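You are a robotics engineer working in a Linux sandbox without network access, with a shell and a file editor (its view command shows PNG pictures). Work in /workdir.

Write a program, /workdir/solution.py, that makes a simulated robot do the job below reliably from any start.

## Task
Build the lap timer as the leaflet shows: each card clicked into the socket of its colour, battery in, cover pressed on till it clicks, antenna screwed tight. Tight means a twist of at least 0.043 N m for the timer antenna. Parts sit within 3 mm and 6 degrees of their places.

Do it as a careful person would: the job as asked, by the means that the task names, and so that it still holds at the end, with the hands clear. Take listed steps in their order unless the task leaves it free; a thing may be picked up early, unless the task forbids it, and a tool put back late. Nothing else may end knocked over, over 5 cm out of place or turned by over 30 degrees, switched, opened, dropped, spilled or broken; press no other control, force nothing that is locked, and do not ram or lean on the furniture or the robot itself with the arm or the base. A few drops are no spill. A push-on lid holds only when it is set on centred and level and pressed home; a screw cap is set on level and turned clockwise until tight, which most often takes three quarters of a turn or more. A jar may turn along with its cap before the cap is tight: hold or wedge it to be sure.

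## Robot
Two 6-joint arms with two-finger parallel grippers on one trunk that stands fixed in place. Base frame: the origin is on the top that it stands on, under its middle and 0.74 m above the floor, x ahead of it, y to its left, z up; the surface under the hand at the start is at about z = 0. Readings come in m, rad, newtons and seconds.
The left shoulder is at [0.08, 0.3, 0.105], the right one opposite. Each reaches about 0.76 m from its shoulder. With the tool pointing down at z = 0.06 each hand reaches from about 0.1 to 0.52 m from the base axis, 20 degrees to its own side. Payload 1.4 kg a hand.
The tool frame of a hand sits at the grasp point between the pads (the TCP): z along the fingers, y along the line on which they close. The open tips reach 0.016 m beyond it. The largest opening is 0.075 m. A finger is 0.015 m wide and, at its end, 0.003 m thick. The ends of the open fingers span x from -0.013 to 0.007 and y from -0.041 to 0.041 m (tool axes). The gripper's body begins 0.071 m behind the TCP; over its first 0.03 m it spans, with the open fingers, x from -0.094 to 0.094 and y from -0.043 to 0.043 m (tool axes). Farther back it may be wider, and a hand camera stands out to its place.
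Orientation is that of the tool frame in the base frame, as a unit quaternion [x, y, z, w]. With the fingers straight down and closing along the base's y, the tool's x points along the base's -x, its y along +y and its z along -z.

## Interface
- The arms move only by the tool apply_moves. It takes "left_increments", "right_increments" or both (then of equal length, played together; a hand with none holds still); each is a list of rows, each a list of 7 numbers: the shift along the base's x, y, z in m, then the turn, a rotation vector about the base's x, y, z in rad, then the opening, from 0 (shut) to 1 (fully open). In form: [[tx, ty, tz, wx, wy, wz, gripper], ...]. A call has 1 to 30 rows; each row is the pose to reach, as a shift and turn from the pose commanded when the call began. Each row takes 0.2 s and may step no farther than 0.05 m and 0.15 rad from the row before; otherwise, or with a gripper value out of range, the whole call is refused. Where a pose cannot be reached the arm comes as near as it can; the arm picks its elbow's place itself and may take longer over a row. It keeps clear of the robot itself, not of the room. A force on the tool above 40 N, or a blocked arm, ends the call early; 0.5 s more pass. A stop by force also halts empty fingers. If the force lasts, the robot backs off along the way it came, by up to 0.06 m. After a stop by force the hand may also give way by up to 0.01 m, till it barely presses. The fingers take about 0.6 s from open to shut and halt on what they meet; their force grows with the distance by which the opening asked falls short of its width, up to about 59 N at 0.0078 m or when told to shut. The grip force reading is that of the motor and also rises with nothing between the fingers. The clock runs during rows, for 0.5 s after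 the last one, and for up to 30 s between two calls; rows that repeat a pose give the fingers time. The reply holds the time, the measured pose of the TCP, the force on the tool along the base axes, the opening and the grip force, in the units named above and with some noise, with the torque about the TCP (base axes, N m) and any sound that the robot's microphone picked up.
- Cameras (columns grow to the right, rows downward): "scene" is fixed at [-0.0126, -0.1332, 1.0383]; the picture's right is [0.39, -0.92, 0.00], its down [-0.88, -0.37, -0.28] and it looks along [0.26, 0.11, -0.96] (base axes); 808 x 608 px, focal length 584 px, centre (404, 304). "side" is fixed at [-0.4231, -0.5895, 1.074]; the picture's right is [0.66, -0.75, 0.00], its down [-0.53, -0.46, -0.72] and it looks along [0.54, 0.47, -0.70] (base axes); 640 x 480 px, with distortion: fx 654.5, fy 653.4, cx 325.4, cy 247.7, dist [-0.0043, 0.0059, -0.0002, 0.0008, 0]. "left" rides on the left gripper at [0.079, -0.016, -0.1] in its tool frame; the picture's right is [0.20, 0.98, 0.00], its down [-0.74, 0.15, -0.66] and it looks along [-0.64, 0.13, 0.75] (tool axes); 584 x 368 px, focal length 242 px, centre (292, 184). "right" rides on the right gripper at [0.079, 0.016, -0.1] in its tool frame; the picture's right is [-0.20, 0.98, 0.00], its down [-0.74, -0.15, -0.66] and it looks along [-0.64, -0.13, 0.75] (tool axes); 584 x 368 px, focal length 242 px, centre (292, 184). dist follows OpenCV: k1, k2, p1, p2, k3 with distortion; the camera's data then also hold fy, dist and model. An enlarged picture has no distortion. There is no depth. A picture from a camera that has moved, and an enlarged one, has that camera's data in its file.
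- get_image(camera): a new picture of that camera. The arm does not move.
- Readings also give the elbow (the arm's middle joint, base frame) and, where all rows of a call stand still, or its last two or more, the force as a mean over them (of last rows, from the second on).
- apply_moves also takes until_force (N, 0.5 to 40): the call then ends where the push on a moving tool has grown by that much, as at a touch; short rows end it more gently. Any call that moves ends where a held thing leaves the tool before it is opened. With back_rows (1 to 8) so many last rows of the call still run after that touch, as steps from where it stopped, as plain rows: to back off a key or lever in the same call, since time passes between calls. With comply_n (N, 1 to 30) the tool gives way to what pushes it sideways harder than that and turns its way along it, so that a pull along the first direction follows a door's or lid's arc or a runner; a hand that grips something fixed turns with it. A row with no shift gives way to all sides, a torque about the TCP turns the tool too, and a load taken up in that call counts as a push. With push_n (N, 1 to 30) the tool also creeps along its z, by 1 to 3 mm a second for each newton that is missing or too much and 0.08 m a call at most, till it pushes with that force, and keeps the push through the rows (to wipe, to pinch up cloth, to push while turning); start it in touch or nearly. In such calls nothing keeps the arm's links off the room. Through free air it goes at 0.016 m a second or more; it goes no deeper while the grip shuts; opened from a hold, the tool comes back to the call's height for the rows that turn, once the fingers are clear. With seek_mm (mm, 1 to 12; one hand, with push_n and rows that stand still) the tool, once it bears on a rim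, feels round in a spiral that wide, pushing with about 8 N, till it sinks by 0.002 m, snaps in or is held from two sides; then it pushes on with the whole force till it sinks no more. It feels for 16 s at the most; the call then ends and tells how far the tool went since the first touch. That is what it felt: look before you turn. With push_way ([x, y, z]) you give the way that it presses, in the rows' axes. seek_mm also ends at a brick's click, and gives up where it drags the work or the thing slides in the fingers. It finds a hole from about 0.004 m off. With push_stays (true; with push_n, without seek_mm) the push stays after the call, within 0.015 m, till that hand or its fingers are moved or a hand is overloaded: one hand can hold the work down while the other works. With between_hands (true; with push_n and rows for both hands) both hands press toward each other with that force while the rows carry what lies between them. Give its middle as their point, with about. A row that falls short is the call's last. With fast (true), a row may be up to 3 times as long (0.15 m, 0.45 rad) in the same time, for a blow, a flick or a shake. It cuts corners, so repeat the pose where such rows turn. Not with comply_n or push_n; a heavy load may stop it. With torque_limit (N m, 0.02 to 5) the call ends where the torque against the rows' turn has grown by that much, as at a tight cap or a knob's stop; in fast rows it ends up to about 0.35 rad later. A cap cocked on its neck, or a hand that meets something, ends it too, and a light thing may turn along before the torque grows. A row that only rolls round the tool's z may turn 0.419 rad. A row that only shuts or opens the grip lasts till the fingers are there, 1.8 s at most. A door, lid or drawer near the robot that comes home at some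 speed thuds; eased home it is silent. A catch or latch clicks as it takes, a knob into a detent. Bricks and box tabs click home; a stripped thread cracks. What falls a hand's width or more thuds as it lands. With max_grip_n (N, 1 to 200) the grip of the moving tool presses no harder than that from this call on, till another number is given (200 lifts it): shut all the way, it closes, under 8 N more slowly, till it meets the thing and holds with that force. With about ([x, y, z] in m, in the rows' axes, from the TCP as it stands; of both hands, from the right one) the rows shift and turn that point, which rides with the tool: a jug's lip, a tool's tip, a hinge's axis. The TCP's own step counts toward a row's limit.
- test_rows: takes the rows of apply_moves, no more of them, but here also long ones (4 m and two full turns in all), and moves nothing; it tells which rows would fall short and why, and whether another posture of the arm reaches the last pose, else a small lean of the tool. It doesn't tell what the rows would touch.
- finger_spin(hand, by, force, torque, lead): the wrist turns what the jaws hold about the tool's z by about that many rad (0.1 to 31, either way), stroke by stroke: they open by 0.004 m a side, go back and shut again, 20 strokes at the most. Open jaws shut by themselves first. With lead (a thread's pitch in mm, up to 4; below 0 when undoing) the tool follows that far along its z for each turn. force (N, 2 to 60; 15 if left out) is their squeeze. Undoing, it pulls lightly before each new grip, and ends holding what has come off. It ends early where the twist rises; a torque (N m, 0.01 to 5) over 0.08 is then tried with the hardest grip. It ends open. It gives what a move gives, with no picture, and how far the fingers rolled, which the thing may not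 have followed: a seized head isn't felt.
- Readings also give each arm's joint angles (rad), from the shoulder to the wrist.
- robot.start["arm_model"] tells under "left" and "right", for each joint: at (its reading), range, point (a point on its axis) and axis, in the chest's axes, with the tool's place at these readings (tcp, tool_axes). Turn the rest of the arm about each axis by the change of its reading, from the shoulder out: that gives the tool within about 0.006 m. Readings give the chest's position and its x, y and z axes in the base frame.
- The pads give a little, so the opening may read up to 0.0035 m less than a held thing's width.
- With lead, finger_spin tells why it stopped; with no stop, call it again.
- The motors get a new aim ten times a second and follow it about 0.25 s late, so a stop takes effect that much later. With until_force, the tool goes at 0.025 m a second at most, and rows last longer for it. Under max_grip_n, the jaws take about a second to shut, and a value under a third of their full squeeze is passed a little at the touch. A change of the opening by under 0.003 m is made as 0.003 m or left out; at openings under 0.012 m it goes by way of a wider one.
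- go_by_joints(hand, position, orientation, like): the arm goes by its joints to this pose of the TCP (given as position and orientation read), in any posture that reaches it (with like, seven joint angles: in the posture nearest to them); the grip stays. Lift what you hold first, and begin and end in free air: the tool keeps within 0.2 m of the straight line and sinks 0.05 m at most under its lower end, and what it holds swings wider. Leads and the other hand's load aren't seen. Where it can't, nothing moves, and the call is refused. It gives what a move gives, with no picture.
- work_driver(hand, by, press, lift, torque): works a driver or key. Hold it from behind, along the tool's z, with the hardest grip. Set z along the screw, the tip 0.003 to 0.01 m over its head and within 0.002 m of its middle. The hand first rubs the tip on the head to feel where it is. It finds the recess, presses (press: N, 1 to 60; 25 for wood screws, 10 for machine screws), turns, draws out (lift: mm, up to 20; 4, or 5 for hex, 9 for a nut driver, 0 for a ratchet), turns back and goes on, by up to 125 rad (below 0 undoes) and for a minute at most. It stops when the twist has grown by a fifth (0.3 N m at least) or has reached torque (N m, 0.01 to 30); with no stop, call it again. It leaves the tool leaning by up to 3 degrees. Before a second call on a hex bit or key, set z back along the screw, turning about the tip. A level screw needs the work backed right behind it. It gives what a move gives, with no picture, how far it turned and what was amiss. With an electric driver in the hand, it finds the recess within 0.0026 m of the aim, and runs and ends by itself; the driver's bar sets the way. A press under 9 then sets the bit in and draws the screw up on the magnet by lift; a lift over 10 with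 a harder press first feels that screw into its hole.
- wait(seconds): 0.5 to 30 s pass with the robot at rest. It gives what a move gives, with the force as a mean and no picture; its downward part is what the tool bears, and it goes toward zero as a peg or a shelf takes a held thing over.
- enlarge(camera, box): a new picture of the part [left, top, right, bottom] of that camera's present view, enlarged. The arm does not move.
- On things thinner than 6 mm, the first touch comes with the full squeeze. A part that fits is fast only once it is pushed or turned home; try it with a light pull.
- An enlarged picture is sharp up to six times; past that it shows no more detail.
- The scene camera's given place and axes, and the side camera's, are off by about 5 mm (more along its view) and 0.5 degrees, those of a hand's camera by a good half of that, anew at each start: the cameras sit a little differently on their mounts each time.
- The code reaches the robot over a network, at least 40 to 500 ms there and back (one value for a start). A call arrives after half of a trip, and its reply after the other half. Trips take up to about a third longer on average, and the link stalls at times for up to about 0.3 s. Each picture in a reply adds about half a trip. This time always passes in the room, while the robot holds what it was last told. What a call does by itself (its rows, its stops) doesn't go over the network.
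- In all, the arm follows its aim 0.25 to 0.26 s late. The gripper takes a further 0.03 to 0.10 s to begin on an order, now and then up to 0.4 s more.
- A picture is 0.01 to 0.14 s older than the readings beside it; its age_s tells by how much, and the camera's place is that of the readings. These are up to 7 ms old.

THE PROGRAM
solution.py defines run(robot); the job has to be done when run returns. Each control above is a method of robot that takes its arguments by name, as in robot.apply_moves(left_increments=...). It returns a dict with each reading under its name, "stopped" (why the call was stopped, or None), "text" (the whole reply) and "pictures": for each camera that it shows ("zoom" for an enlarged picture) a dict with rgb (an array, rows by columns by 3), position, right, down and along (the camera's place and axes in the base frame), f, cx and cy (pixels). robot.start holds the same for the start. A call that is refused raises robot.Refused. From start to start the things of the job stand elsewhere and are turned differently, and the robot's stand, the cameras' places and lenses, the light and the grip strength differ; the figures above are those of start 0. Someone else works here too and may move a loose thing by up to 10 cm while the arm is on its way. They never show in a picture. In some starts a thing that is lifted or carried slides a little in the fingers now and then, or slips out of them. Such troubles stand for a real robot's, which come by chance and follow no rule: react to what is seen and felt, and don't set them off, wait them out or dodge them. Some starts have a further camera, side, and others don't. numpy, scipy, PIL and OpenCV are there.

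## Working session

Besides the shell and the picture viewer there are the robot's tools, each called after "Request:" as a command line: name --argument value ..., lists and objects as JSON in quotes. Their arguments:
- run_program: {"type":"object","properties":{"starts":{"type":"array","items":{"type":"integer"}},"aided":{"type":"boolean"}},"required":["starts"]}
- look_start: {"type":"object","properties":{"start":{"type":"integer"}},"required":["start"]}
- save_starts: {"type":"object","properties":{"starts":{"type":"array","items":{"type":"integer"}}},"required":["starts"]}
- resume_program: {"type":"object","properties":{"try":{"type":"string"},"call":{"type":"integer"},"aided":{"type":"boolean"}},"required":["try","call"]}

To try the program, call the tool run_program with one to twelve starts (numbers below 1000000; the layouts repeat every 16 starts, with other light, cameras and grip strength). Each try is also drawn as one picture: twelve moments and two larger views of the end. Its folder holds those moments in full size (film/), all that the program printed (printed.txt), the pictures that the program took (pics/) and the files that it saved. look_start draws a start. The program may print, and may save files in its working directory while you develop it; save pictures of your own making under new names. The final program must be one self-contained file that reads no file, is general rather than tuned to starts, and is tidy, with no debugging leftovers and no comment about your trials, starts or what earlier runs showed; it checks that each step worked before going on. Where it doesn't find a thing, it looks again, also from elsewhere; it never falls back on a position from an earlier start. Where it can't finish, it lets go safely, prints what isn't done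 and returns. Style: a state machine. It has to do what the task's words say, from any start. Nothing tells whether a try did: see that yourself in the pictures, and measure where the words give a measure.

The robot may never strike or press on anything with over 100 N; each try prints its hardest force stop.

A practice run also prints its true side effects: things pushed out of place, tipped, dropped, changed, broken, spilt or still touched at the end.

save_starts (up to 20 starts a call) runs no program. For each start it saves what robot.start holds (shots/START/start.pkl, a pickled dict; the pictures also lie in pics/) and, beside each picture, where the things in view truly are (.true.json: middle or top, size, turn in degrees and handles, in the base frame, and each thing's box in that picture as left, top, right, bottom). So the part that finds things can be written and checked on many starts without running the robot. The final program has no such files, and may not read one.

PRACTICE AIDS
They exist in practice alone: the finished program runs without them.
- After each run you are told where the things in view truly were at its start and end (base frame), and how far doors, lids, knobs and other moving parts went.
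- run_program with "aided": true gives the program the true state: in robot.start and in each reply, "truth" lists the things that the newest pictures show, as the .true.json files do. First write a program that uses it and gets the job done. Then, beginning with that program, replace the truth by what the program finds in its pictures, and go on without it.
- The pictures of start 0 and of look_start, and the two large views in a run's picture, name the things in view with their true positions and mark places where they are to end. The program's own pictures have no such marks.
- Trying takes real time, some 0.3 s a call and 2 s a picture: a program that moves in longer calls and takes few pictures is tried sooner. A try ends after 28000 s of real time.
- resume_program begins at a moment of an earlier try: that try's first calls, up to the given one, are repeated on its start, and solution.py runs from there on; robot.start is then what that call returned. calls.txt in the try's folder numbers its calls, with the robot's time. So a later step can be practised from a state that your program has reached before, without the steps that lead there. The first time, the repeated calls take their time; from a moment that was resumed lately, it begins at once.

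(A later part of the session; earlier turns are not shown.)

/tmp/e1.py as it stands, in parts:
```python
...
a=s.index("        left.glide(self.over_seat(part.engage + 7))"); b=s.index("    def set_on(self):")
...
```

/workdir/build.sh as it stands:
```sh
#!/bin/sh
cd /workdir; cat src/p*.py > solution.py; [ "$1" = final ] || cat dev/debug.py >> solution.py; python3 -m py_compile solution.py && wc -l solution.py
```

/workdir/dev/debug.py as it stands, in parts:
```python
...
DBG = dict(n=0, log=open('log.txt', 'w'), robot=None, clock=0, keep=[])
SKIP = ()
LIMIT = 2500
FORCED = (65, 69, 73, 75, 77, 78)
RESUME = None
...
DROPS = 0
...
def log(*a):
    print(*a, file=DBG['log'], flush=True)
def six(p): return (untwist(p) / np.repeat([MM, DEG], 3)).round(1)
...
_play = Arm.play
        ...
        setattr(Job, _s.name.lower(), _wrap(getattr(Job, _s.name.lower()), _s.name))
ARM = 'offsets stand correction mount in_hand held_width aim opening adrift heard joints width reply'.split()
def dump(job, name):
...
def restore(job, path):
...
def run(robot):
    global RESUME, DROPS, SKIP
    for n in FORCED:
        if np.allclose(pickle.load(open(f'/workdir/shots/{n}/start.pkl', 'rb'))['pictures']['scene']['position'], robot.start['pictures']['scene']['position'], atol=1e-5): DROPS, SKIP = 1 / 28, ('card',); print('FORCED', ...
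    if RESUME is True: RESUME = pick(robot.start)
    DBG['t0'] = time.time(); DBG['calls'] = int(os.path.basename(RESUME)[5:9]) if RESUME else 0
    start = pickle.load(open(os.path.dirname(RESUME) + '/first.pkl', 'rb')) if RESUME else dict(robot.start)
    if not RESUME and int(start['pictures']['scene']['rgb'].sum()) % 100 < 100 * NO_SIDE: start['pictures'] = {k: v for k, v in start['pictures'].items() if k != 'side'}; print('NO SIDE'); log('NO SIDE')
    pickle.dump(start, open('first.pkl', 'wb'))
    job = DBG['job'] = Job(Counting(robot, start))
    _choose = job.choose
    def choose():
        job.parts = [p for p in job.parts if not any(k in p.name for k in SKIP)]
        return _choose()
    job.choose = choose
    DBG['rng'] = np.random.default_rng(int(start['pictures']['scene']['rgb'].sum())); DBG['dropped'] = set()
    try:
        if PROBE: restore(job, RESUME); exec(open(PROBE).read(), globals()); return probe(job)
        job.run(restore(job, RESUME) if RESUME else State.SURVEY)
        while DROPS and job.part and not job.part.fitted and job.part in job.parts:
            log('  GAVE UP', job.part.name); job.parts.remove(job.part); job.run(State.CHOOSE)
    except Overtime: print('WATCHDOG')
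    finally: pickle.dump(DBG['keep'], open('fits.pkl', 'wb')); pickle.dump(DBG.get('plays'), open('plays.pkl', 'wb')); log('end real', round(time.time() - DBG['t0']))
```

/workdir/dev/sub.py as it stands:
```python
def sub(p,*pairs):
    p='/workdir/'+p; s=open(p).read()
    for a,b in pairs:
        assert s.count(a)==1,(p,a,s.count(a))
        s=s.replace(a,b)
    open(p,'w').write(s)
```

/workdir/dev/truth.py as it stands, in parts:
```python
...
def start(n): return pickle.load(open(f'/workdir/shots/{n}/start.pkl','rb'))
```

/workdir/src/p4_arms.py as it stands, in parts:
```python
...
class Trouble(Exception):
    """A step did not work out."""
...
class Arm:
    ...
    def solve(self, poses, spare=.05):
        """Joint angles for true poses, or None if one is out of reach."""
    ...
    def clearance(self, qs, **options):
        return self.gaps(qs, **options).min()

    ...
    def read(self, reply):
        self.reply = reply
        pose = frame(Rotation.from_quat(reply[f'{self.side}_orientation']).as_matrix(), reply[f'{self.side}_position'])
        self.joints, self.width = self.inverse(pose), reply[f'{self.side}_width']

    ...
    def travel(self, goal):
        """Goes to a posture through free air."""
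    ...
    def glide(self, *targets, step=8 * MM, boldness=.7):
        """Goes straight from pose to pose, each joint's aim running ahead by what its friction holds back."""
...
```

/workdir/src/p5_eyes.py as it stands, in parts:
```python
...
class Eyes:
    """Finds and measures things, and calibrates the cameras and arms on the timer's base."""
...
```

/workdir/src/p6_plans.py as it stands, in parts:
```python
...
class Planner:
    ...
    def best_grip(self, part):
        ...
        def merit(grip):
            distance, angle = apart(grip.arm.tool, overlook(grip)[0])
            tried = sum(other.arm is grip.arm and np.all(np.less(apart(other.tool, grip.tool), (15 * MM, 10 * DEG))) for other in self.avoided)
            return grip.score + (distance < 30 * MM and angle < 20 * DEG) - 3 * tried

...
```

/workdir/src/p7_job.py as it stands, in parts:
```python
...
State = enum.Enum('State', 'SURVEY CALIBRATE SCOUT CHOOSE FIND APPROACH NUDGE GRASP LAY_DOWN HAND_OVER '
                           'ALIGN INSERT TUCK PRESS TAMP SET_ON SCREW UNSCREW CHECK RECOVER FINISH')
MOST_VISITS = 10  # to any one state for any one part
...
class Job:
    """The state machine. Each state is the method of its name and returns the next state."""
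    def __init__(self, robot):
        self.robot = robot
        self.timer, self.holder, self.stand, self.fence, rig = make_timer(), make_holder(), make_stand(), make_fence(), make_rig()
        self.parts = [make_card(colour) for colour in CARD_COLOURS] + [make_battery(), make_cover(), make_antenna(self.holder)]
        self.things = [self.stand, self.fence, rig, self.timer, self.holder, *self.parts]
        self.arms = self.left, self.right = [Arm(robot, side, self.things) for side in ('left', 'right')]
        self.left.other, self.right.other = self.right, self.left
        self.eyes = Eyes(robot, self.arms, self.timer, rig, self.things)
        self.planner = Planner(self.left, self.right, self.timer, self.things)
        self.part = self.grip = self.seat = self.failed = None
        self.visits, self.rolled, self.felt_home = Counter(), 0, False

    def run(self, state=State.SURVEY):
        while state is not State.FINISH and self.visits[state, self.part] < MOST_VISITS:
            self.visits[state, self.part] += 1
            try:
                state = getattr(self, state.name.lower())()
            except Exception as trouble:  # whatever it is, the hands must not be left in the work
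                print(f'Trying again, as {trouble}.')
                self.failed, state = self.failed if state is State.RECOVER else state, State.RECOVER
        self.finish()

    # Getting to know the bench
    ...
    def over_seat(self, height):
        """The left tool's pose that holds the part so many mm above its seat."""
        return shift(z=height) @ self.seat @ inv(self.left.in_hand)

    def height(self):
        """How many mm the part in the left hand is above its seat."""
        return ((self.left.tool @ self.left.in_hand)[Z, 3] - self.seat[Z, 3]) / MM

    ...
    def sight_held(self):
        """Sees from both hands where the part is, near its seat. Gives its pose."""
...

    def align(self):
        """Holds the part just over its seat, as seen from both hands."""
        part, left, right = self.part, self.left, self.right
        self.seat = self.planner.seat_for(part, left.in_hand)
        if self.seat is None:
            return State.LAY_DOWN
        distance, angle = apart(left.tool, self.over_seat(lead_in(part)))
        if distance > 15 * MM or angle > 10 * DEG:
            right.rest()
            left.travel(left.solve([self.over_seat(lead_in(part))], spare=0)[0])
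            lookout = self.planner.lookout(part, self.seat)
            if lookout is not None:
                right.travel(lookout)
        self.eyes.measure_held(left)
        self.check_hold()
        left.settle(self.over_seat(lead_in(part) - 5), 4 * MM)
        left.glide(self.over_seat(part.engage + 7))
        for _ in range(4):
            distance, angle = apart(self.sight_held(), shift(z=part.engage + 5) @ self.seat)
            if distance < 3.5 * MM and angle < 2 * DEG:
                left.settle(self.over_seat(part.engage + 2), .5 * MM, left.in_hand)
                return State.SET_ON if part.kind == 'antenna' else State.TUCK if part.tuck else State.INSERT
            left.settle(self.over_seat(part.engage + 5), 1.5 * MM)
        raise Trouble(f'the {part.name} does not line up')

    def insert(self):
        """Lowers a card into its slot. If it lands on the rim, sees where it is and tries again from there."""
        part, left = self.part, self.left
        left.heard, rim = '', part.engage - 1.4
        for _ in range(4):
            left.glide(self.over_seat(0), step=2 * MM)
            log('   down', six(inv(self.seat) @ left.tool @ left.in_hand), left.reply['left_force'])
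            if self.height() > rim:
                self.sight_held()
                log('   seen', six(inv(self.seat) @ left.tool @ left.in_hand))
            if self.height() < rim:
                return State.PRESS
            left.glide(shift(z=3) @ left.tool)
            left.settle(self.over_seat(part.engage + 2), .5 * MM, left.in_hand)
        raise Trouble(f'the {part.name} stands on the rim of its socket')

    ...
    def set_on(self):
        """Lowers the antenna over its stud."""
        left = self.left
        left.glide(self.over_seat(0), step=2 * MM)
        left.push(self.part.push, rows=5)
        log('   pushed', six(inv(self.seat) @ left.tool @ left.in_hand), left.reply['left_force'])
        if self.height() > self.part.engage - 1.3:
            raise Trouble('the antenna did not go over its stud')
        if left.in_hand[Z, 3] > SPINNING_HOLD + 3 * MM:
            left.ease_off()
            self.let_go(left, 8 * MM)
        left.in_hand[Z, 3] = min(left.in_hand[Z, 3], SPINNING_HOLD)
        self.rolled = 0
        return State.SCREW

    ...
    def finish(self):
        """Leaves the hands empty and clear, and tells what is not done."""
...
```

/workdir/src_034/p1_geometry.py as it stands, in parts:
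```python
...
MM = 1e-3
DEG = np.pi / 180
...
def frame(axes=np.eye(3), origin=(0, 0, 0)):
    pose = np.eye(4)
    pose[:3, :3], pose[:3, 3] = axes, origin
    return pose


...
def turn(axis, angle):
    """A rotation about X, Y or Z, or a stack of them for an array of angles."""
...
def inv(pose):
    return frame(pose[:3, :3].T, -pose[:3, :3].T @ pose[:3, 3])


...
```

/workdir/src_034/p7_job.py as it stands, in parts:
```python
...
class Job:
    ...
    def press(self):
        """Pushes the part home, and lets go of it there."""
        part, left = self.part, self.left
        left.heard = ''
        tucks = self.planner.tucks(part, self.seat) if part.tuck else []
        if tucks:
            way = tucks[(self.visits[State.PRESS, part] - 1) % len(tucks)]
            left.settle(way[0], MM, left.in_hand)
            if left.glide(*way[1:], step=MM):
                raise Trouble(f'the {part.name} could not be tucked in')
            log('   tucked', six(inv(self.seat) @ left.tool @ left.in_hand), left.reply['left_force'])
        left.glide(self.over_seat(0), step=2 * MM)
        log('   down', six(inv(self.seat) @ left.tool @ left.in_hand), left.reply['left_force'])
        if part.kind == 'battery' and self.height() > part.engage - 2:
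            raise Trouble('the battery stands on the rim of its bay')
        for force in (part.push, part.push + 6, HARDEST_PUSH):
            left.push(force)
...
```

```bash
cd /workdir; cat src/p1*.py src/p2*.py
```

```text
"""Builds the lap timer: five cards, battery, cover and antenna.

Things are found by matching their shapes to the pictures. The cards lie flat, so the right hand picks
each one up by its edges and gives it to the left hand, which fits every part. A part that the proper
hand cannot take where it lies is first laid down elsewhere. Job, at the end, is the state machine.

Poses are 4 x 4 matrices in metres; shapes are written in millimetres.
"""
import contextlib
import copy
import enum
import functools
import itertools
import re
from collections import Counter, namedtuple

import cv2
import numpy as np
from scipy.optimize import least_squares
from scipy.spatial import ConvexHull
from scipy.spatial.transform import Rotation

# ---------------------------------------------------------------------------------------- geometry

MM = 1e-3
DEG = np.pi / 180
X, Y, Z = range(3)


def frame(axes=np.eye(3), origin=(0, 0, 0)):
    pose = np.eye(4)
    pose[:3, :3], pose[:3, 3] = axes, origin
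    return pose


def shift(x=0., y=0., z=0.):
    """A translation given in millimetres."""
    return frame(origin=(x * MM, y * MM, z * MM))


def turn(axis, angle):
    """A rotation about X, Y or Z, or a stack of them for an array of angles."""
    i, j = (axis + 1) % 3, (axis + 2) % 3
    pose = np.tile(np.eye(4), np.shape(angle) + (1, 1))
    pose[..., i, i] = pose[..., j, j] = np.cos(angle)
    pose[..., j, i], pose[..., i, j] = np.sin(angle), -np.sin(angle)
    return pose


def inv(pose):
    return frame(pose[:3, :3].T, -pose[:3, :3].T @ pose[:3, 3])


def carry(pose, points):
    return np.asarray(points) @ np.swapaxes(pose[..., :3, :3], -1, -2) + (
        pose[:3, 3] if pose.ndim == 2 else pose[:, None, :3, 3])


def twist(six):
    """The pose for a shift and a rotation vector."""
    return frame(Rotation.from_rotvec(six[3:]).as_matrix(), six[:3])


def untwist(pose):
    return np.r_[pose[:3, 3], Rotation.from_matrix(pose[:3, :3]).as_rotvec()]


def apart(a, b):
    """Distance and angle between two poses."""
    six = untwist(inv(a) @ b)
    return np.linalg.norm(six[:3]), np.linalg.norm(six[3:])


def blend(a, b, share):
    return a @ twist(share * untwist(inv(a) @ b))


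def levelled(pose, height):
    """The pose stood exactly on whichever of its axes is nearest to upright, at the given height."""
    up = pose[:3, np.abs(pose[Z, :3]).argmax()]
    up = up * np.sign(up[Z])
    axis = np.cross(up, (0, 0, 1))
    lean = Rotation.from_rotvec(axis / np.sinc(np.arccos(min(up[Z], 1)) / np.pi)).as_matrix()
    return frame(lean @ pose[:3, :3], (*pose[:2, 3], height))


def heading(pose, up):
    """The compass direction of a pose that has the given axis upright."""
    axis = pose[:3, Y if up == X else X]
    return np.arctan2(axis[Y], axis[X])


def ramp(value, low, high):
    return np.clip((value - low) / (high - low), 0, 1)


# ------------------------------------------------------------------------------------------ vision

BENCH = np.array([170., 140., 105.])  # every camera is balanced so that the wood has this colour
HUES = {  # paint: hue in degrees, tolerance, least saturation
    'wood': (57, 18, .11), 'red': (-3, 22, .2), 'orange': (45, 24, .28), 'yellow': (80, 17, .27), 'gold': (75, 22, .27),
    'green': (145, 30, .15), 'board': (150, 45, .08), 'blue': (-128, 30, .15), 'purple': (-58, 30, .15)}
NEUTRALS = {  # paint: brightness relative to the wood where it begins and is sure, most saturation
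    'black': (.8, .55, .16), 'dark': (.7, .4, 1), 'white': (.6, .95, .135), 'grey': (.4, .6, .105)}

Fit = namedtuple('Fit', 'pose quality support')


def tints(rgb):
    r, g, b = np.moveaxis(rgb + 8, -1, 0)
    return (r - g) / (r + g), (g - b) / (g + b)


def likeness(rgb, paint):
    """How well balanced colours match a paint, from 0 to 1."""
    u, v = tints(rgb)
    saturation = np.hypot(u, v)
    if paint in NEUTRALS:
        begins, sure, most = NEUTRALS[paint]
        return ramp(rgb.mean(-1) / BENCH.mean(), begins, sure) * ramp(saturation, most + .03, most - .03)
    hue, tolerance, least = HUES[paint]
    off = np.abs((np.arctan2(v, u) / DEG - hue + 180) % 360 - 180)
    return ramp(off, tolerance + 8, tolerance - 4) * ramp(saturation, least - .04, least + .06)


def white_balance(picture):
    """Channel gains for one camera. The wood is the commonest likely tint where its picture shows the bench."""
    rows, columns = np.mgrid[:picture['rgb'].shape[0]:3, :picture['rgb'].shape[1]:3]
    camera = camera_pose(picture)
    rays = np.dstack([columns - picture['cx'], rows - picture['cy'], np.full(rows.shape, picture['f'])]) @ camera[:3, :3].T
    spots = camera[:2, 3] + rays[..., :2] * camera[Z, 3] / np.maximum(-rays[..., Z:], 1)
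    rgb = picture['rgb'][::3, ::3][np.all((spots > (.05, -.5)) & (spots < (.47, .5)), -1)].astype(float)
    rgb = rgb[rgb[:, 1] > 60]
    tint = np.transpose(tints(rgb))
    usual, trials = np.array(tints(BENCH)), tint[::len(tint) // 300 + 1]
    alike = np.linalg.norm(trials[:, None] - tint, axis=-1) < .04
    wood = alike[np.argmax(alike.sum(1) * np.exp(-np.sum((trials - usual) ** 2, 1) / .15 ** 2))]
    return BENCH / np.median(rgb[wood], 0)


class Solid:
    """A convex piece of one paint: the hull of its corners, rounded outward by a radius."""

    def __init__(self, corners, paint, radius=0., outlined=True):
        self.corners, self.paint, self.radius = np.array(corners, float) * MM, paint, radius * MM
        self.pitch = 4 if paint == 'dark' else 1.2
        hull = ConvexHull(self.corners)
        _, first, face = np.unique(hull.equations.round(5), axis=0, return_index=True, return_inverse=True)
        face = face.ravel()
        self.planes = hull.equations[first]
        self.edges = [(*self.corners[np.delete(triangle, k)], self.planes[face[i], :3], self.planes[face[j], :3])
                      for i, (triangle, near) in enumerate(zip(hull.simplices, hull.neighbors))
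                      for k, j in enumerate(near) if outlined and j > i and face[i] != face[j]]


def box(x, y, z, paint, radius=0., outlined=True):
    spans = [(min(span) + radius, max(span) - radius) for span in (x, y, z)]
    return Solid(list(itertools.product(*spans)), paint, radius, outlined)


def lathe(profile, paint, radius=0., x=0., sides=16, outlined=True):
    """A round piece about an upright axis, from (radius, height) pairs."""
    angles = np.arange(sides) * 2 * np.pi / sides
    return Solid([(x + r * np.cos(a), r * np.sin(a), z) for r, z in profile for a in angles], paint, radius, outlined)


class Shape:
    """What a thing looks like. The paint of its first solid is the one that is searched for."""

    def __init__(self, solids):
        self.solids = solids
        self.paints = np.array([solid.paint for solid in solids] + [''])
        self.corners = np.vstack([solid.corners for solid in solids])
        rows = []
        for k, solid in enumerate(solids):
            for a, b, left, right in solid.edges:
                length = np.linalg.norm(b - a)
                count = min(int(length / (solid.pitch * MM)), 24)
                rows += [(*(a + (b - a) * (i + 1) / (count + 1)), *((b - a) / length), *left, *right, solid.radius, k)
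                         for i in range(count)]
        rows = np.reshape(rows, (-1, 14))
        self.points, self.along, self.left, self.right = np.split(rows[:, :12], 4, axis=1)
        self.radius, self.owner = rows[:, 12:13], rows[:, 13].astype(int)

    def cast(self, eye, points, grow=0.):
        """For rays from the eye through points: the solid hit first (or -1) and where (1 is at the point)."""
        rays = points - eye
        first, which = np.full(len(points), np.inf), np.full(len(points), -1)
        for k, solid in enumerate(self.solids):
            slope = rays @ solid.planes[:, :3].T
            gap = .75 * solid.radius + grow - solid.planes[:, 3] - solid.planes[:, :3] @ eye
            cut = gap / np.where(np.abs(slope) < 1e-12, 1e-12, slope)
            enter, leave = np.where(slope < 0, cut, -np.inf).max(1), np.where(slope >= 0, cut, np.inf).min(1)
            hit = (enter < leave) & (enter > 0) & (enter < first)
            first[hit], which[hit] = enter[hit], k
        return which, first

    def outline(self, eye):
        """Points at which one paint ends as seen from the eye: place, tangent, normal and the two paints."""
        rays = self.points - eye
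        i = np.nonzero(np.sum(rays * self.left, 1) * np.sum(rays * self.right, 1) < 0)[0]
        out = np.cross(self.along[i], rays[i])
        out *= (np.sign(np.sum(out * (self.left[i] + self.right[i]), 1)) / np.linalg.norm(out, axis=1))[:, None]
        points = self.points[i] + out * self.radius[i]
        inner = self.cast(eye, points - out * (.5 * MM + .25 * self.radius[i]))[0]
        outer = self.cast(eye, points + out * .6 * MM)[0]
        shown = (inner == self.owner[i]) & (self.paints[inner] != self.paints[outer])
        return [a[shown] for a in (points, self.along[i], out, self.paints[inner], self.paints[outer])]


class View:
    """A picture with its camera's pose. Screens (shape, pose, margin) and balls, both in the camera's frame,
    hide parts of it."""

    def __init__(self, picture, gains, pose, screens=(), balls=np.zeros((0, 4))):
        self.rgb = cv2.GaussianBlur((picture['rgb'] * gains).astype(np.float32), (0, 0), .8)
        self.focal = np.array([picture['f'], picture.get('fy') or picture['f']])
        self.centre = np.array([picture['cx'], picture['cy']])
        self.size = np.array(self.rgb.shape[1::-1])
        self.pose, self.screens, self.balls = pose, list(screens), balls

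    def pixel(self, seen):
        """Where points in the camera's frame lie in the picture."""
        return self.centre + self.focal * seen[..., :2] / np.maximum(seen[..., 2:], MM)

    def shows(self, pixels, border=2):
        return np.all((pixels > border) & (pixels < self.size - border), -1)

    def uncovered(self, seen, others=()):
        """Which points, given in the camera's frame, are in the picture with nothing before them."""
        distance = np.linalg.norm(seen, axis=1, keepdims=True)
        along = seen / distance @ self.balls[:, :3].T
        behind = (along > 0) & (along < distance) & (np.sum(self.balls[:, :3] ** 2, 1) - along ** 2 < self.balls[:, 3] ** 2)
        free = self.shows(self.pixel(seen), 4) & (seen[:, Z] > 20 * MM) & ~behind.any(1)
        for screen, place, margin in self.screens + [(shape, inv(self.pose) @ pose, .5 * MM) for shape, pose in others]:
            free &= screen.cast(inv(place)[:3, 3], carry(inv(place), seen), margin)[1] > 1
        return free

    def colours(self, pixels):
        pixels = np.clip(pixels - .5, -10, 10000).astype(np.float32)
        return cv2.remap(self.rgb, pixels[..., 0], pixels[..., 1], cv2.INTER_LINEAR, borderMode=cv2.BORDER_REPLICATE)


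def camera_pose(picture):
    axes = np.array([picture['right'], picture['down'], picture['along']]).T
    return frame(Rotation.from_matrix(axes).as_matrix(), picture['position'])


def measure_edges(view, shape, pose, reach, others):
    """Looks across the expected outline for the real one. Gives, for each point, how it moves with the
    pose (pixels per twist), how far off it is (pixels), how clear it is, and the pixels per metre."""
    placed = inv(view.pose) @ pose
    points, along, out, inner, outer = shape.outline(inv(placed)[:3, 3])
    seen = carry(placed, points)
    keep = view.uncovered(seen, others)
    if keep.sum() < 6:
        return None
    points, along, out, inner, outer, seen = (a[keep] for a in (points, along, out, inner, outer, seen))
    pixels = view.pixel(seen)
    tangent = view.pixel(carry(placed, points + .1 * MM * along)) - pixels
    tangent /= np.linalg.norm(tangent, axis=1, keepdims=True) + 1e-12
    normal = tangent @ [[0, 1], [-1, 0]]
    normal *= np.sign(np.sum(normal * (view.pixel(carry(placed, points + .1 * MM * out)) - pixels), 1))[:, None]

    scale = view.focal[0] / np.median(seen[:, Z])
    far = int(np.clip(reach * scale, 3, 60))
    steps = np.arange(-far - 3, far + 4)
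    lines = pixels[:, None] + normal[:, None] * steps[:, None]
    rgb = np.mean([view.colours(lines + k * tangent[:, None]) for k in (-1.5, 0, 1.5)], 0)
    contrast = np.linalg.norm(rgb[:, 3:-1] - rgb[:, 1:-3], axis=-1)
    before, after = (rgb[:, :-6] + rgb[:, 1:-5]) / 2, (rgb[:, 6:] + rgb[:, 5:-1]) / 2
    here = contrast[:, 1:-1]
    clear = np.minimum(here / (12 + .12 * before.mean(-1)), 1) * view.shows(lines[:, 3:-3])
    clear *= (here >= contrast[:, :-2]) & (here > contrast[:, 2:])
    for paint in set(inner):
        k = inner == paint
        if paint == 'dark':
            clear[k] *= ramp(before[k].sum(-1) / (after[k].sum(-1) + 1), .9, .7)
        else:
            clear[k] *= likeness(before[k], paint) * (1 - .85 * likeness(after[k], paint))
    for paint in set(outer) - {''}:
        k = outer == paint
        clear[k] *= .4 + .6 * likeness(after[k], paint)
    i, j = np.arange(len(points)), np.argmax(clear * np.exp(-.5 * (steps[3:-3] / far) ** 2) * (1 + here / 200), 1)
    a, b, c = (contrast[i, j + k] for k in range(3))
    off = steps[3:-3][j] + np.clip(.5 * (a - c) / np.minimum(a - 2 * b + c, -1e-6), -.5, .5)

    pull = np.c_[normal, -np.sum(normal * seen[:, :2], 1) / seen[:, Z]] * view.focal[0] / seen[:, 2:] @ placed[:3, :3]
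    return np.c_[pull, np.cross(points, pull)], off, clear[i, j], np.full(len(off), scale)


def converge(views, shape, guess, pose, freedom, reach, others):
    """Moves a shape from a pose until its outline matches the views, looking less far in each round."""
    for far in np.r_[np.geomspace(reach, .8, 7), .8]:
        found = [measure_edges(view, shape, pose, far * MM, others) for view in views]
        if not any(found):
            return Fit(guess, 0., 0)
        slope, off, clear, scale = (np.concatenate(a) for a in zip(*filter(None, found)))
        drift, step = untwist(inv(guess) @ pose), np.zeros(6)
        for width in np.geomspace(max(.7 * far, .2), .2, 6):
            noise = np.maximum(.7, width * MM * scale)
            weight = clear / (1 + ((off - slope @ step) / noise) ** 2) ** 2 / (2 * noise) ** 2
            step = np.linalg.solve(slope.T @ (slope * weight[:, None]) + np.diag(freedom ** -2),
                                   slope.T @ (weight * off) - drift / freedom ** 2)
        pose = pose @ twist(step)
    good = (clear > .15) & (np.abs(off - slope @ step) < np.maximum(1.2, .35 * MM * scale))
    return Fit(pose, good.mean(), int(good.sum()))


def fit(views, shape, guess, doubt, reach=6, others=(), enough=.85):
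    """The pose in which a shape matches the views. The doubt about the guess is along and about its own
    axes (mm, degrees), and others may hide the shape. A poor match is tried again from around the guess."""
    freedom = np.array(doubt) * np.repeat([MM, DEG], 3)
    best = converge(views, shape, guess, guess, freedom, reach, others)
    for factor, axis in itertools.product((1, -1, 2, -2), np.nonzero(np.array(doubt) >= 3)[0]):
        if best.quality > enough:
            break
        trial = converge(views, shape, guess, guess @ twist(factor * freedom * np.eye(6)[axis]), freedom, reach, others)
        if trial.quality > best.quality + .06 and trial.support > best.support:
            best = trial
    return best


def grid(half, cell):
    xs, ys = np.meshgrid(*(np.arange(-round(h / cell), round(h / cell) + 1) * cell for h in half))
    return np.stack([xs, ys, 0 * xs], -1)


def match_tile(view, shape, centre, half, attitudes, cell):
    """Slides the shape over a level patch. Gives for each place its best score, attitude and position."""
    eye = view.pose[:3, 3] - centre

    def shadow(points):
        return (eye + (points - eye) * eye[Z] / np.maximum(eye[Z] - points[:, Z:], 20 * MM))[:, :2]

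    rim = max(round(6 * MM / cell), 3)
    extent = np.max([np.abs(shadow(carry(attitude, shape.corners))).max(0) for attitude in attitudes], 0)
    columns, rows = (np.minimum(extent, .4) / cell).astype(int) + rim + 2
    area = grid(half + cell * np.array([columns, rows]), cell) + centre
    seen = carry(inv(view.pose), area)
    rgb, shown = view.colours(view.pixel(seen)), view.shows(view.pixel(seen)) & (seen[..., Z] > 20 * MM)
    paints = list(dict.fromkeys(shape.paints[:-1]))
    maps = [(likeness(rgb, paint) * shown).astype(np.float32) for paint in paints + ['wood']]
    if maps[0].sum() < 10:
        return None

    def share(evidence, mask):
        return cv2.matchTemplate(evidence, (mask / max(mask.sum(), 1)).astype(np.float32), cv2.TM_CCORR)

    scores = []
    for attitude in attitudes:
        stencil = np.zeros((2 * rows + 1, 2 * columns + 1), np.uint8)
        for solid in sorted(shape.solids, key=lambda solid: attitude[Z, :3] @ solid.corners.mean(0)):
            hull = cv2.convexHull((16 * (shadow(carry(attitude, solid.corners)) / cell + (columns, rows))).astype(np.int32))
            cv2.fillConvexPoly(stencil, hull, 1 + paints.index(solid.paint), shift=4)
        outside = cv2.dilate(stencil, np.ones((2 * rim + 1,) * 2)).astype(bool) & ~cv2.dilate(stencil, None).astype(bool)
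        score = share(maps[0], stencil == 1) * (1 - share(maps[0], outside)) * (.2 + .8 * share(maps[-1], outside))
        others = [k for k in range(1, len(paints)) if np.any(stencil == k + 1)]
        if others:
            score *= .3 + .7 * np.mean([share(maps[k], stencil == k + 1) for k in others], 0)
        scores.append(score)
    return np.max(scores, 0).ravel(), np.argmax(scores, 0).ravel(), area[rows:-rows, columns:-columns].reshape(-1, 3)


def search(view, shape, region, height, attitudes, cell, keep=1, spacing=15 * MM):
    """The best (score, pose) pairs for a shape whose origin lies at a height within a region (low, high)."""
    low, high = np.array(region, float)
    depth = max(np.abs(carry(attitude, shape.corners)[:, Z]).max() for attitude in attitudes)
    counts = np.ceil((high - low) / max(3 * cell * (view.pose[Z, 3] - height) / depth, .1)).astype(int)
    half = (high - low) / counts / 2
    centres = [np.r_[low + half * (2 * np.array(k) + 1), height] for k in np.ndindex(*counts)]
    tiles = list(filter(None, (match_tile(view, shape, centre, half, attitudes, cell) for centre in centres)))
    if not tiles:
        return []
    scores, chosen, places = (np.concatenate(a) for a in zip(*tiles))
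    found = []
    while len(found) < keep and scores.max() > .04:
        best = scores.argmax()
        found.append((scores[best], frame(origin=places[best]) @ attitudes[chosen[best]]))
        scores[np.linalg.norm(places - places[best], axis=1) < spacing] = 0
    return found
```

```bash
cd /workdir; for n in 65 69 73 75 77 78; do echo == $n; grep -v "fit#" runs/038_start$n/log.txt | grep -E "FORCED|!!|^[A-Z_]+ |GAVE" | cut -c1-60 | awk '{printf "%s | ", ($1 ~ /^[A-Z_]+$/ && $1 != "FORCED") ? $1" "$2 : $0}'; echo; done; grep -v "fit#" runs/038_start74/log.txt | grep -B12 -A14 "slipped" | cut -c1-200
```

```text
== 65
NO SIDE | SURVEY call=0 | CALIBRATE call=31 | SCOUT call=63 | CHOOSE call=84 | APPROACH battery | GRASP battery | ALIGN battery |   FORCED DROP battery ALIGN [169. -15.  90.] |   !! Trouble('the battery slipped from the left hand') | RECOVER battery | FIND battery | APPROACH battery | GRASP battery | ALIGN battery | TUCK battery | PRESS battery | CHECK battery | CHOOSE battery | APPROACH cover | FIND cover | APPROACH cover | GRASP cover | LAY_DOWN cover |   FORCED DROP cover LAY_DOWN [ 216. -134.   88.] |   !! Trouble('the cover slipped from the right hand') | RECOVER cover | FIND cover | APPROACH cover | GRASP cover | ALIGN cover | TUCK cover | PRESS cover | CHECK cover | CHOOSE cover | APPROACH antenna |   !! Trouble('there is no steady view of the antenna') | RECOVER antenna | FIND antenna | APPROACH antenna | GRASP antenna |   FORCED DROP antenna GRASP [339. 237.  53.] | ALIGN antenna | SET_ON antenna |   !! Trouble('the antenna did not go over its stud') | RECOVER antenna |   !! Trouble('the antenna slipped from the left hand') | RECOVER antenna | FIND antenna | APPROACH antenna | FIND antenna | APPROACH antenna | GRASP antenna |   !! Blocked('the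 left hand is blocked') | RECOVER antenna | FIND antenna | APPROACH antenna | FIND antenna | APPROACH antenna | GRASP antenna | ALIGN antenna |   !! Trouble('the antenna is not seen in the hand') | RECOVER antenna | ALIGN antenna |   !! Trouble('the antenna is not seen in the hand') | RECOVER antenna | LAY_DOWN antenna | APPROACH antenna | GRASP antenna | ALIGN antenna | SET_ON antenna | SCREW antenna | CHECK antenna | CHOOSE antenna | FINISH antenna | 
== 69
SURVEY call=0 | CALIBRATE call=22 | CHOOSE call=55 | APPROACH battery | GRASP battery | LAY_DOWN battery |   FORCED DROP battery LAY_DOWN [ 147. -112.  106.] |   !! Trouble('the battery slipped from the right hand') | RECOVER battery | FIND battery | APPROACH battery | GRASP battery | HAND_OVER battery | ALIGN battery | TUCK battery | PRESS battery | CHECK battery | CHOOSE battery | APPROACH cover | GRASP cover |   FORCED DROP cover GRASP [ 213. -140.   23.] | ALIGN cover | TUCK cover | PRESS cover | CHECK cover | TAMP cover | CHECK cover | CHOOSE cover | APPROACH antenna | GRASP antenna |   FORCED DROP antenna GRASP [296. 223.  44.] | ALIGN antenna | SET_ON antenna | SCREW antenna | CHECK antenna | CHOOSE antenna | FINISH antenna | 
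== 73
NO SIDE | SURVEY call=0 | CALIBRATE call=43 | CHOOSE call=75 | APPROACH battery | GRASP battery | LAY_DOWN battery |   FORCED DROP battery LAY_DOWN [158. -83.  26.] |   !! Trouble('the battery slipped from the right hand') | RECOVER battery | FIND battery | APPROACH battery | GRASP battery | ALIGN battery | TUCK battery | PRESS battery | CHECK battery | CHOOSE battery | APPROACH cover | GRASP cover | ALIGN cover |   FORCED DROP cover ALIGN [183. 136.  55.] | TUCK cover | PRESS cover | CHECK cover | APPROACH cover | GRASP cover | ALIGN cover | TUCK cover | PRESS cover | CHECK cover | CHOOSE cover | APPROACH antenna | GRASP antenna |   FORCED DROP antenna GRASP [292. 266.  66.] |   !! Trouble('the antenna slipped from the left hand') | RECOVER antenna | FIND antenna | APPROACH antenna | GRASP antenna | ALIGN antenna | SET_ON antenna | SCREW antenna | CHECK antenna | CHOOSE antenna | FINISH antenna | 
== 75
SURVEY call=0 | CALIBRATE call=27 | CHOOSE call=60 | APPROACH battery | GRASP battery |   FORCED DROP battery GRASP [132. -29.  49.] |   !! Trouble('the battery slipped from the left hand') | RECOVER battery | FIND battery | APPROACH battery | GRASP battery | ALIGN battery | TUCK battery | PRESS battery | CHECK battery | CHOOSE battery | APPROACH cover | GRASP cover |   FORCED DROP cover GRASP [ 157. -134.   48.] |   !! Trouble('the cover slipped from the left hand') | RECOVER cover | FIND cover | APPROACH cover | GRASP cover | ALIGN cover | TUCK cover | PRESS cover | CHECK cover | CHOOSE cover | APPROACH antenna | GRASP antenna | ALIGN antenna |   FORCED DROP antenna ALIGN [295. 232.  93.] |   !! Trouble('the antenna slipped from the left hand') | RECOVER antenna | FIND antenna | APPROACH antenna | GRASP antenna | ALIGN antenna | SET_ON antenna | SCREW antenna | CHECK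 antenna | CHOOSE antenna | FINISH antenna | 
== 77
SURVEY call=0 | CALIBRATE call=22 | CHOOSE call=57 | APPROACH battery | GRASP battery | LAY_DOWN battery |   FORCED DROP battery LAY_DOWN [303.  35.  54.] |   !! Trouble('the battery slipped from the right hand') | RECOVER battery | FIND battery | APPROACH battery | GRASP battery | HAND_OVER battery | ALIGN battery | TUCK battery | PRESS battery | CHECK battery | CHOOSE battery | APPROACH cover | GRASP cover |   FORCED DROP cover GRASP [ 397. -200.   25.] | LAY_DOWN cover | APPROACH cover | GRASP cover | ALIGN cover | TUCK cover | PRESS cover | CHECK cover | CHOOSE cover | APPROACH antenna | GRASP antenna | ALIGN antenna | SET_ON antenna | SCREW antenna | CHECK antenna | CHOOSE antenna | FINISH antenna | 
== 78
NO SIDE | SURVEY call=0 | CALIBRATE call=27 | SCOUT call=59 | CHOOSE call=74 | APPROACH battery | GRASP battery |   FORCED DROP battery GRASP [376.  64.  46.] |   !! Trouble('the battery slipped from the left hand') | RECOVER battery | FIND battery | APPROACH battery | FIND battery | APPROACH battery | GRASP battery | ALIGN battery | TUCK battery | PRESS battery | CHECK battery | CHOOSE battery | APPROACH cover | GRASP cover | LAY_DOWN cover |   FORCED DROP cover LAY_DOWN [ 446. -101.   73.] |   !! Trouble('the cover slipped from the right hand') | RECOVER cover | FIND cover | APPROACH cover | GRASP cover | LAY_DOWN cover | APPROACH cover | GRASP cover | ALIGN cover | TUCK cover | PRESS cover | CHECK cover | CHOOSE cover | APPROACH antenna | GRASP antenna | ALIGN antenna |   FORCED DROP antenna ALIGN [424. 325.  93.] |   !! Trouble('the antenna slipped from the left hand') | RECOVER antenna | FIND antenna | APPROACH antenna | GRASP antenna | ALIGN antenna | SET_ON antenna | SCREW antenna | CHECK antenna | CHOOSE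 antenna | FINISH antenna | 
    grip left 0.0484 -> 0.0485 0.0
APPROACH white card call=304 t=566 real=818
    test 14 right hand would fall short: row 10, 11, 12, 13, 14 (row 10: the arm would meet the other arm; short by 0.016 m and 0.035 rad; no clear posture reaches the last pose from here)
    grip plan right score 9.9 direct True open 0.051 tilt 0 [ 0.287 -0.046  0.018] [-0.9 -0.3 -0. ] None
    grip plan right score 9.9 direct True open 0.051 tilt 0 [ 0.287 -0.046  0.017] [-0.9 -0.3 -0. ] None
GRASP white card call=309 t=575 real=828
    grip right 0 -> 0.0363 28.1
HAND_OVER white card call=315 t=586 real=837
    grip left 0 -> 0.0103 56.5
    grip right 0.053 -> 0.0532 0.0
ALIGN white card call=328 t=610 real=870
    note left 617.3 ['stopped in row 7 (left hand): the held thing left the tool; the commanded pose is now the measured one'] stopped in row 7 (left hand): the held thing left the tool; the commanded
  !! Trouble('the white card slipped from the left hand')
RECOVER white card call=330 t=617 real=879
    grip left 0.016 -> 0.016 0.1
FIND white card call=331 t=619 real=880
APPROACH white card call=335 t=624 real=890
    grip plan left score 5.9 direct False open 0.051 tilt 0 [ 0.34  -0.057  0.017] [-0.6 -0.8 -0. ] None
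    grip plan left score 5.9 direct False open 0.051 tilt 0 [ 0.34  -0.057  0.018] [-0.6 -0.8 -0. ] None
GRASP white card call=339 t=633 real=898
    grip left 0 -> 0.0363 25.9
LAY_DOWN white card call=345 t=643 real=908
    grip left 0.051 -> 0.0511 0.0
APPROACH white card call=353 t=662 real=929
    test 13 right hand would fall short: row 8, 9, 10, 11, 12, 13 (row 8: the arm would meet the other arm; short by 0.036 m and 0.087 rad; no clear posture reaches the last pose from here)
    grip plan right score 9.9 direct True open 0.051 tilt 0 [ 0.321 -0.072  0.018] [-0.9 -0.3 -0. ] None
    grip plan right score 9.9 direct True open 0.051 tilt 0 [ 0.321 -0.072  0.017] [-0.9 -0.3 -0. ] None
```

```bash
cd /workdir; cp -r src src_038; python3 - <<'E'
exec(open('dev/sub.py').read())
import re
s=open('src/p7_job.py').read()
s=''.join(l for l in s.splitlines(True) if not l.strip().startswith('log('))
open('src/p7_job.py','w').write(s)
sub('src/p7_job.py',
("""        self.visits, self.rolled, self.felt_home = Counter(), 0, False

    def run(self, state=State.SURVEY):
        while state is not State.FINISH and self.visits[state, self.part] < MOST_VISITS:
            self.visits[state, self.part] += 1
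            try:
                state = getattr(self, state.name.lower())()
            except Exception as trouble:  # whatever it is, the hands must not be left in the work
                print(f'Trying again, as {trouble}.')
                self.failed, state = self.failed if state is State.RECOVER else state, State.RECOVER
        self.finish()
""","""        self.state, self.visits, self.rolled, self.felt_home = State.SURVEY, Counter(), 0, False

    def run(self):
        while self.state is not State.FINISH and self.visits[self.state, self.part] < MOST_VISITS:
            self.visits[self.state, self.part] += 1
            try:
                self.state = getattr(self, self.state.name.lower())()
            except Exception as trouble:  # whatever it is, the hands must not be left in the work
                print(f'Trying again, as {trouble}.')
                if self.state is not State.RECOVER:
                    self.failed, self.state = self.state, State.RECOVER
        self.finish()
"""),
("""        left.heard, rim = '', part.engage - 1.4
        for _ in range(4):
            left.glide(self.over_seat(0), step=2 * MM)
            if self.height() > rim:
                self.sight_held()
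            if self.height() < rim:
                return State.PRESS
""","""        left.heard = ''
        for _ in range(4):
            left.glide(self.over_seat(0), step=2 * MM)
            if self.has_entered():
                return State.PRESS
"""),
("""        if self.height() > self.part.engage - 1.3:
            raise Trouble('the antenna did not go over its stud')
""","""        if not self.has_entered():
            raise Trouble('the antenna did not go over its stud')
"""),
("""    def align(self):
""","""    def has_entered(self):
        \"\"\"Whether the part has got past the rim of its seat. If it seems not, it may have slid in the fingers.\"\"\"
        rim = self.part.engage - 1.4
        if self.height() > rim:
            self.sight_held()
        return self.height() < rim

    def align(self):
"""))
sub('src/p6_plans.py',("(distance < 30 * MM and angle < 20 * DEG)","(distance < 30 * MM and angle < 15 * DEG)"))
sub('dev/debug.py',
("""        job.run(restore(job, RESUME) if RESUME else State.SURVEY)
""","""        if RESUME: job.state = restore(job, RESUME)
        job.run()
"""),
("job.parts.remove(job.part); job.run(State.CHOOSE)","job.parts.remove(job.part); job.state = State.CHOOSE; job.run()"),
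("FORCED = (65, 69, 73, 75, 77, 78)","FORCED = ()\nTOPPLED = (1, 4, 6, 8, 12, 14, 18)\nTOPPLE = False"),
("    global RESUME, DROPS, SKIP\n","""    global RESUME, DROPS, SKIP, TOPPLE
    for n in TOPPLED:
        if np.allclose(pickle.load(open(f'/workdir/shots/{n}/start.pkl', 'rb'))['pictures']['scene']['position'], robot.start['pictures']['scene']['position'], atol=1e-5): TOPPLE, SKIP = True, ('card', 'battery', 'cover'); print('TOPPLE', n)
"""),
("ARM = 'offsets","""def where(tag):
    job = DBG['job']; left = job.left
    if job.seat is not None and left.in_hand is not None and DBG['state'] in 'INSERT TUCK PRESS TAMP SET_ON SCREW UNSCREW':
        log('   ', tag, six(inv(job.seat) @ left.tool @ left.in_hand), left.reply['left_force'], left.reply['left_torque'], left.width)
def after(cls, name):
    f = getattr(cls, name)
    def g(self, *a, **k):
        r = f(self, *a, **k); where(name + (' %s' % a[0] if name == 'push' else '')); return r
    setattr(cls, name, g)
after(Arm, 'push'); after(Arm, 'ease_off'); after(Job, 'spin'); after(Job, 'has_entered'); after(Job, 'sight_held')
_mat = Eyes.measure_at_timer
def _mat2(self, part, guess):
    r = _mat(self, part, guess)
    if DBG['state'] == 'CHECK': log('   check %.2f' % r.quality, six(inv(guess) @ r.pose))
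    return r
Eyes.measure_at_timer = _mat2
_align = Job.align
def _align2(self):
    if TOPPLE and self.part.kind == 'antenna' and not DBG['dropped']:
        DBG['dropped'].add('antenna'); rng, left = DBG['rng'], self.left
        for _ in range(200):
            pose = left.tool @ left.in_hand; share, a = rng.uniform(.3, .8), rng.uniform(-np.pi, np.pi)
            place = pose[:3, 3] * (1 - share) + share * (self.timer.pose @ self.part.seats[0])[:3, 3]; place[Z] = .085
            tool = frame(origin=place) @ turn(Z, a) @ turn(X, 20 * DEG) @ turn(Z, -a) @ frame(pose[:3, :3]) @ inv(left.in_hand)
            qs = left.solve([tool])
            if qs is not None and left.clearance(qs) > 5 * MM: break
        left.travel(qs[0]); log('  FORCED TOPPLE', place, round(a / DEG))
        left.opening = 40 * MM; _play(left, [left.aim] * 3); left.opening = 0; _play(left, [left.aim] * 7, max_grip_n=10)
    return _align(self)
Job.align = _align2
ARM = 'offsets"""))
E
./build.sh; grep -n "log(\|six(" src/*.py; sed -n '/def set_on/,/def spin/p' src/p7_job.py
```

```text
2139 solution.py
    def set_on(self):
        """Lowers the antenna over its stud."""
        left = self.left
        left.glide(self.over_seat(0), step=2 * MM)
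        left.push(self.part.push, rows=5)
        if not self.has_entered():
            raise Trouble('the antenna did not go over its stud')
        if left.in_hand[Z, 3] > SPINNING_HOLD + 3 * MM:
            left.ease_off()
            self.let_go(left, 8 * MM)
        left.in_hand[Z, 3] = min(left.in_hand[Z, 3], SPINNING_HOLD)
        self.rolled = 0
        return State.SCREW

    def spin(self, **options):
```

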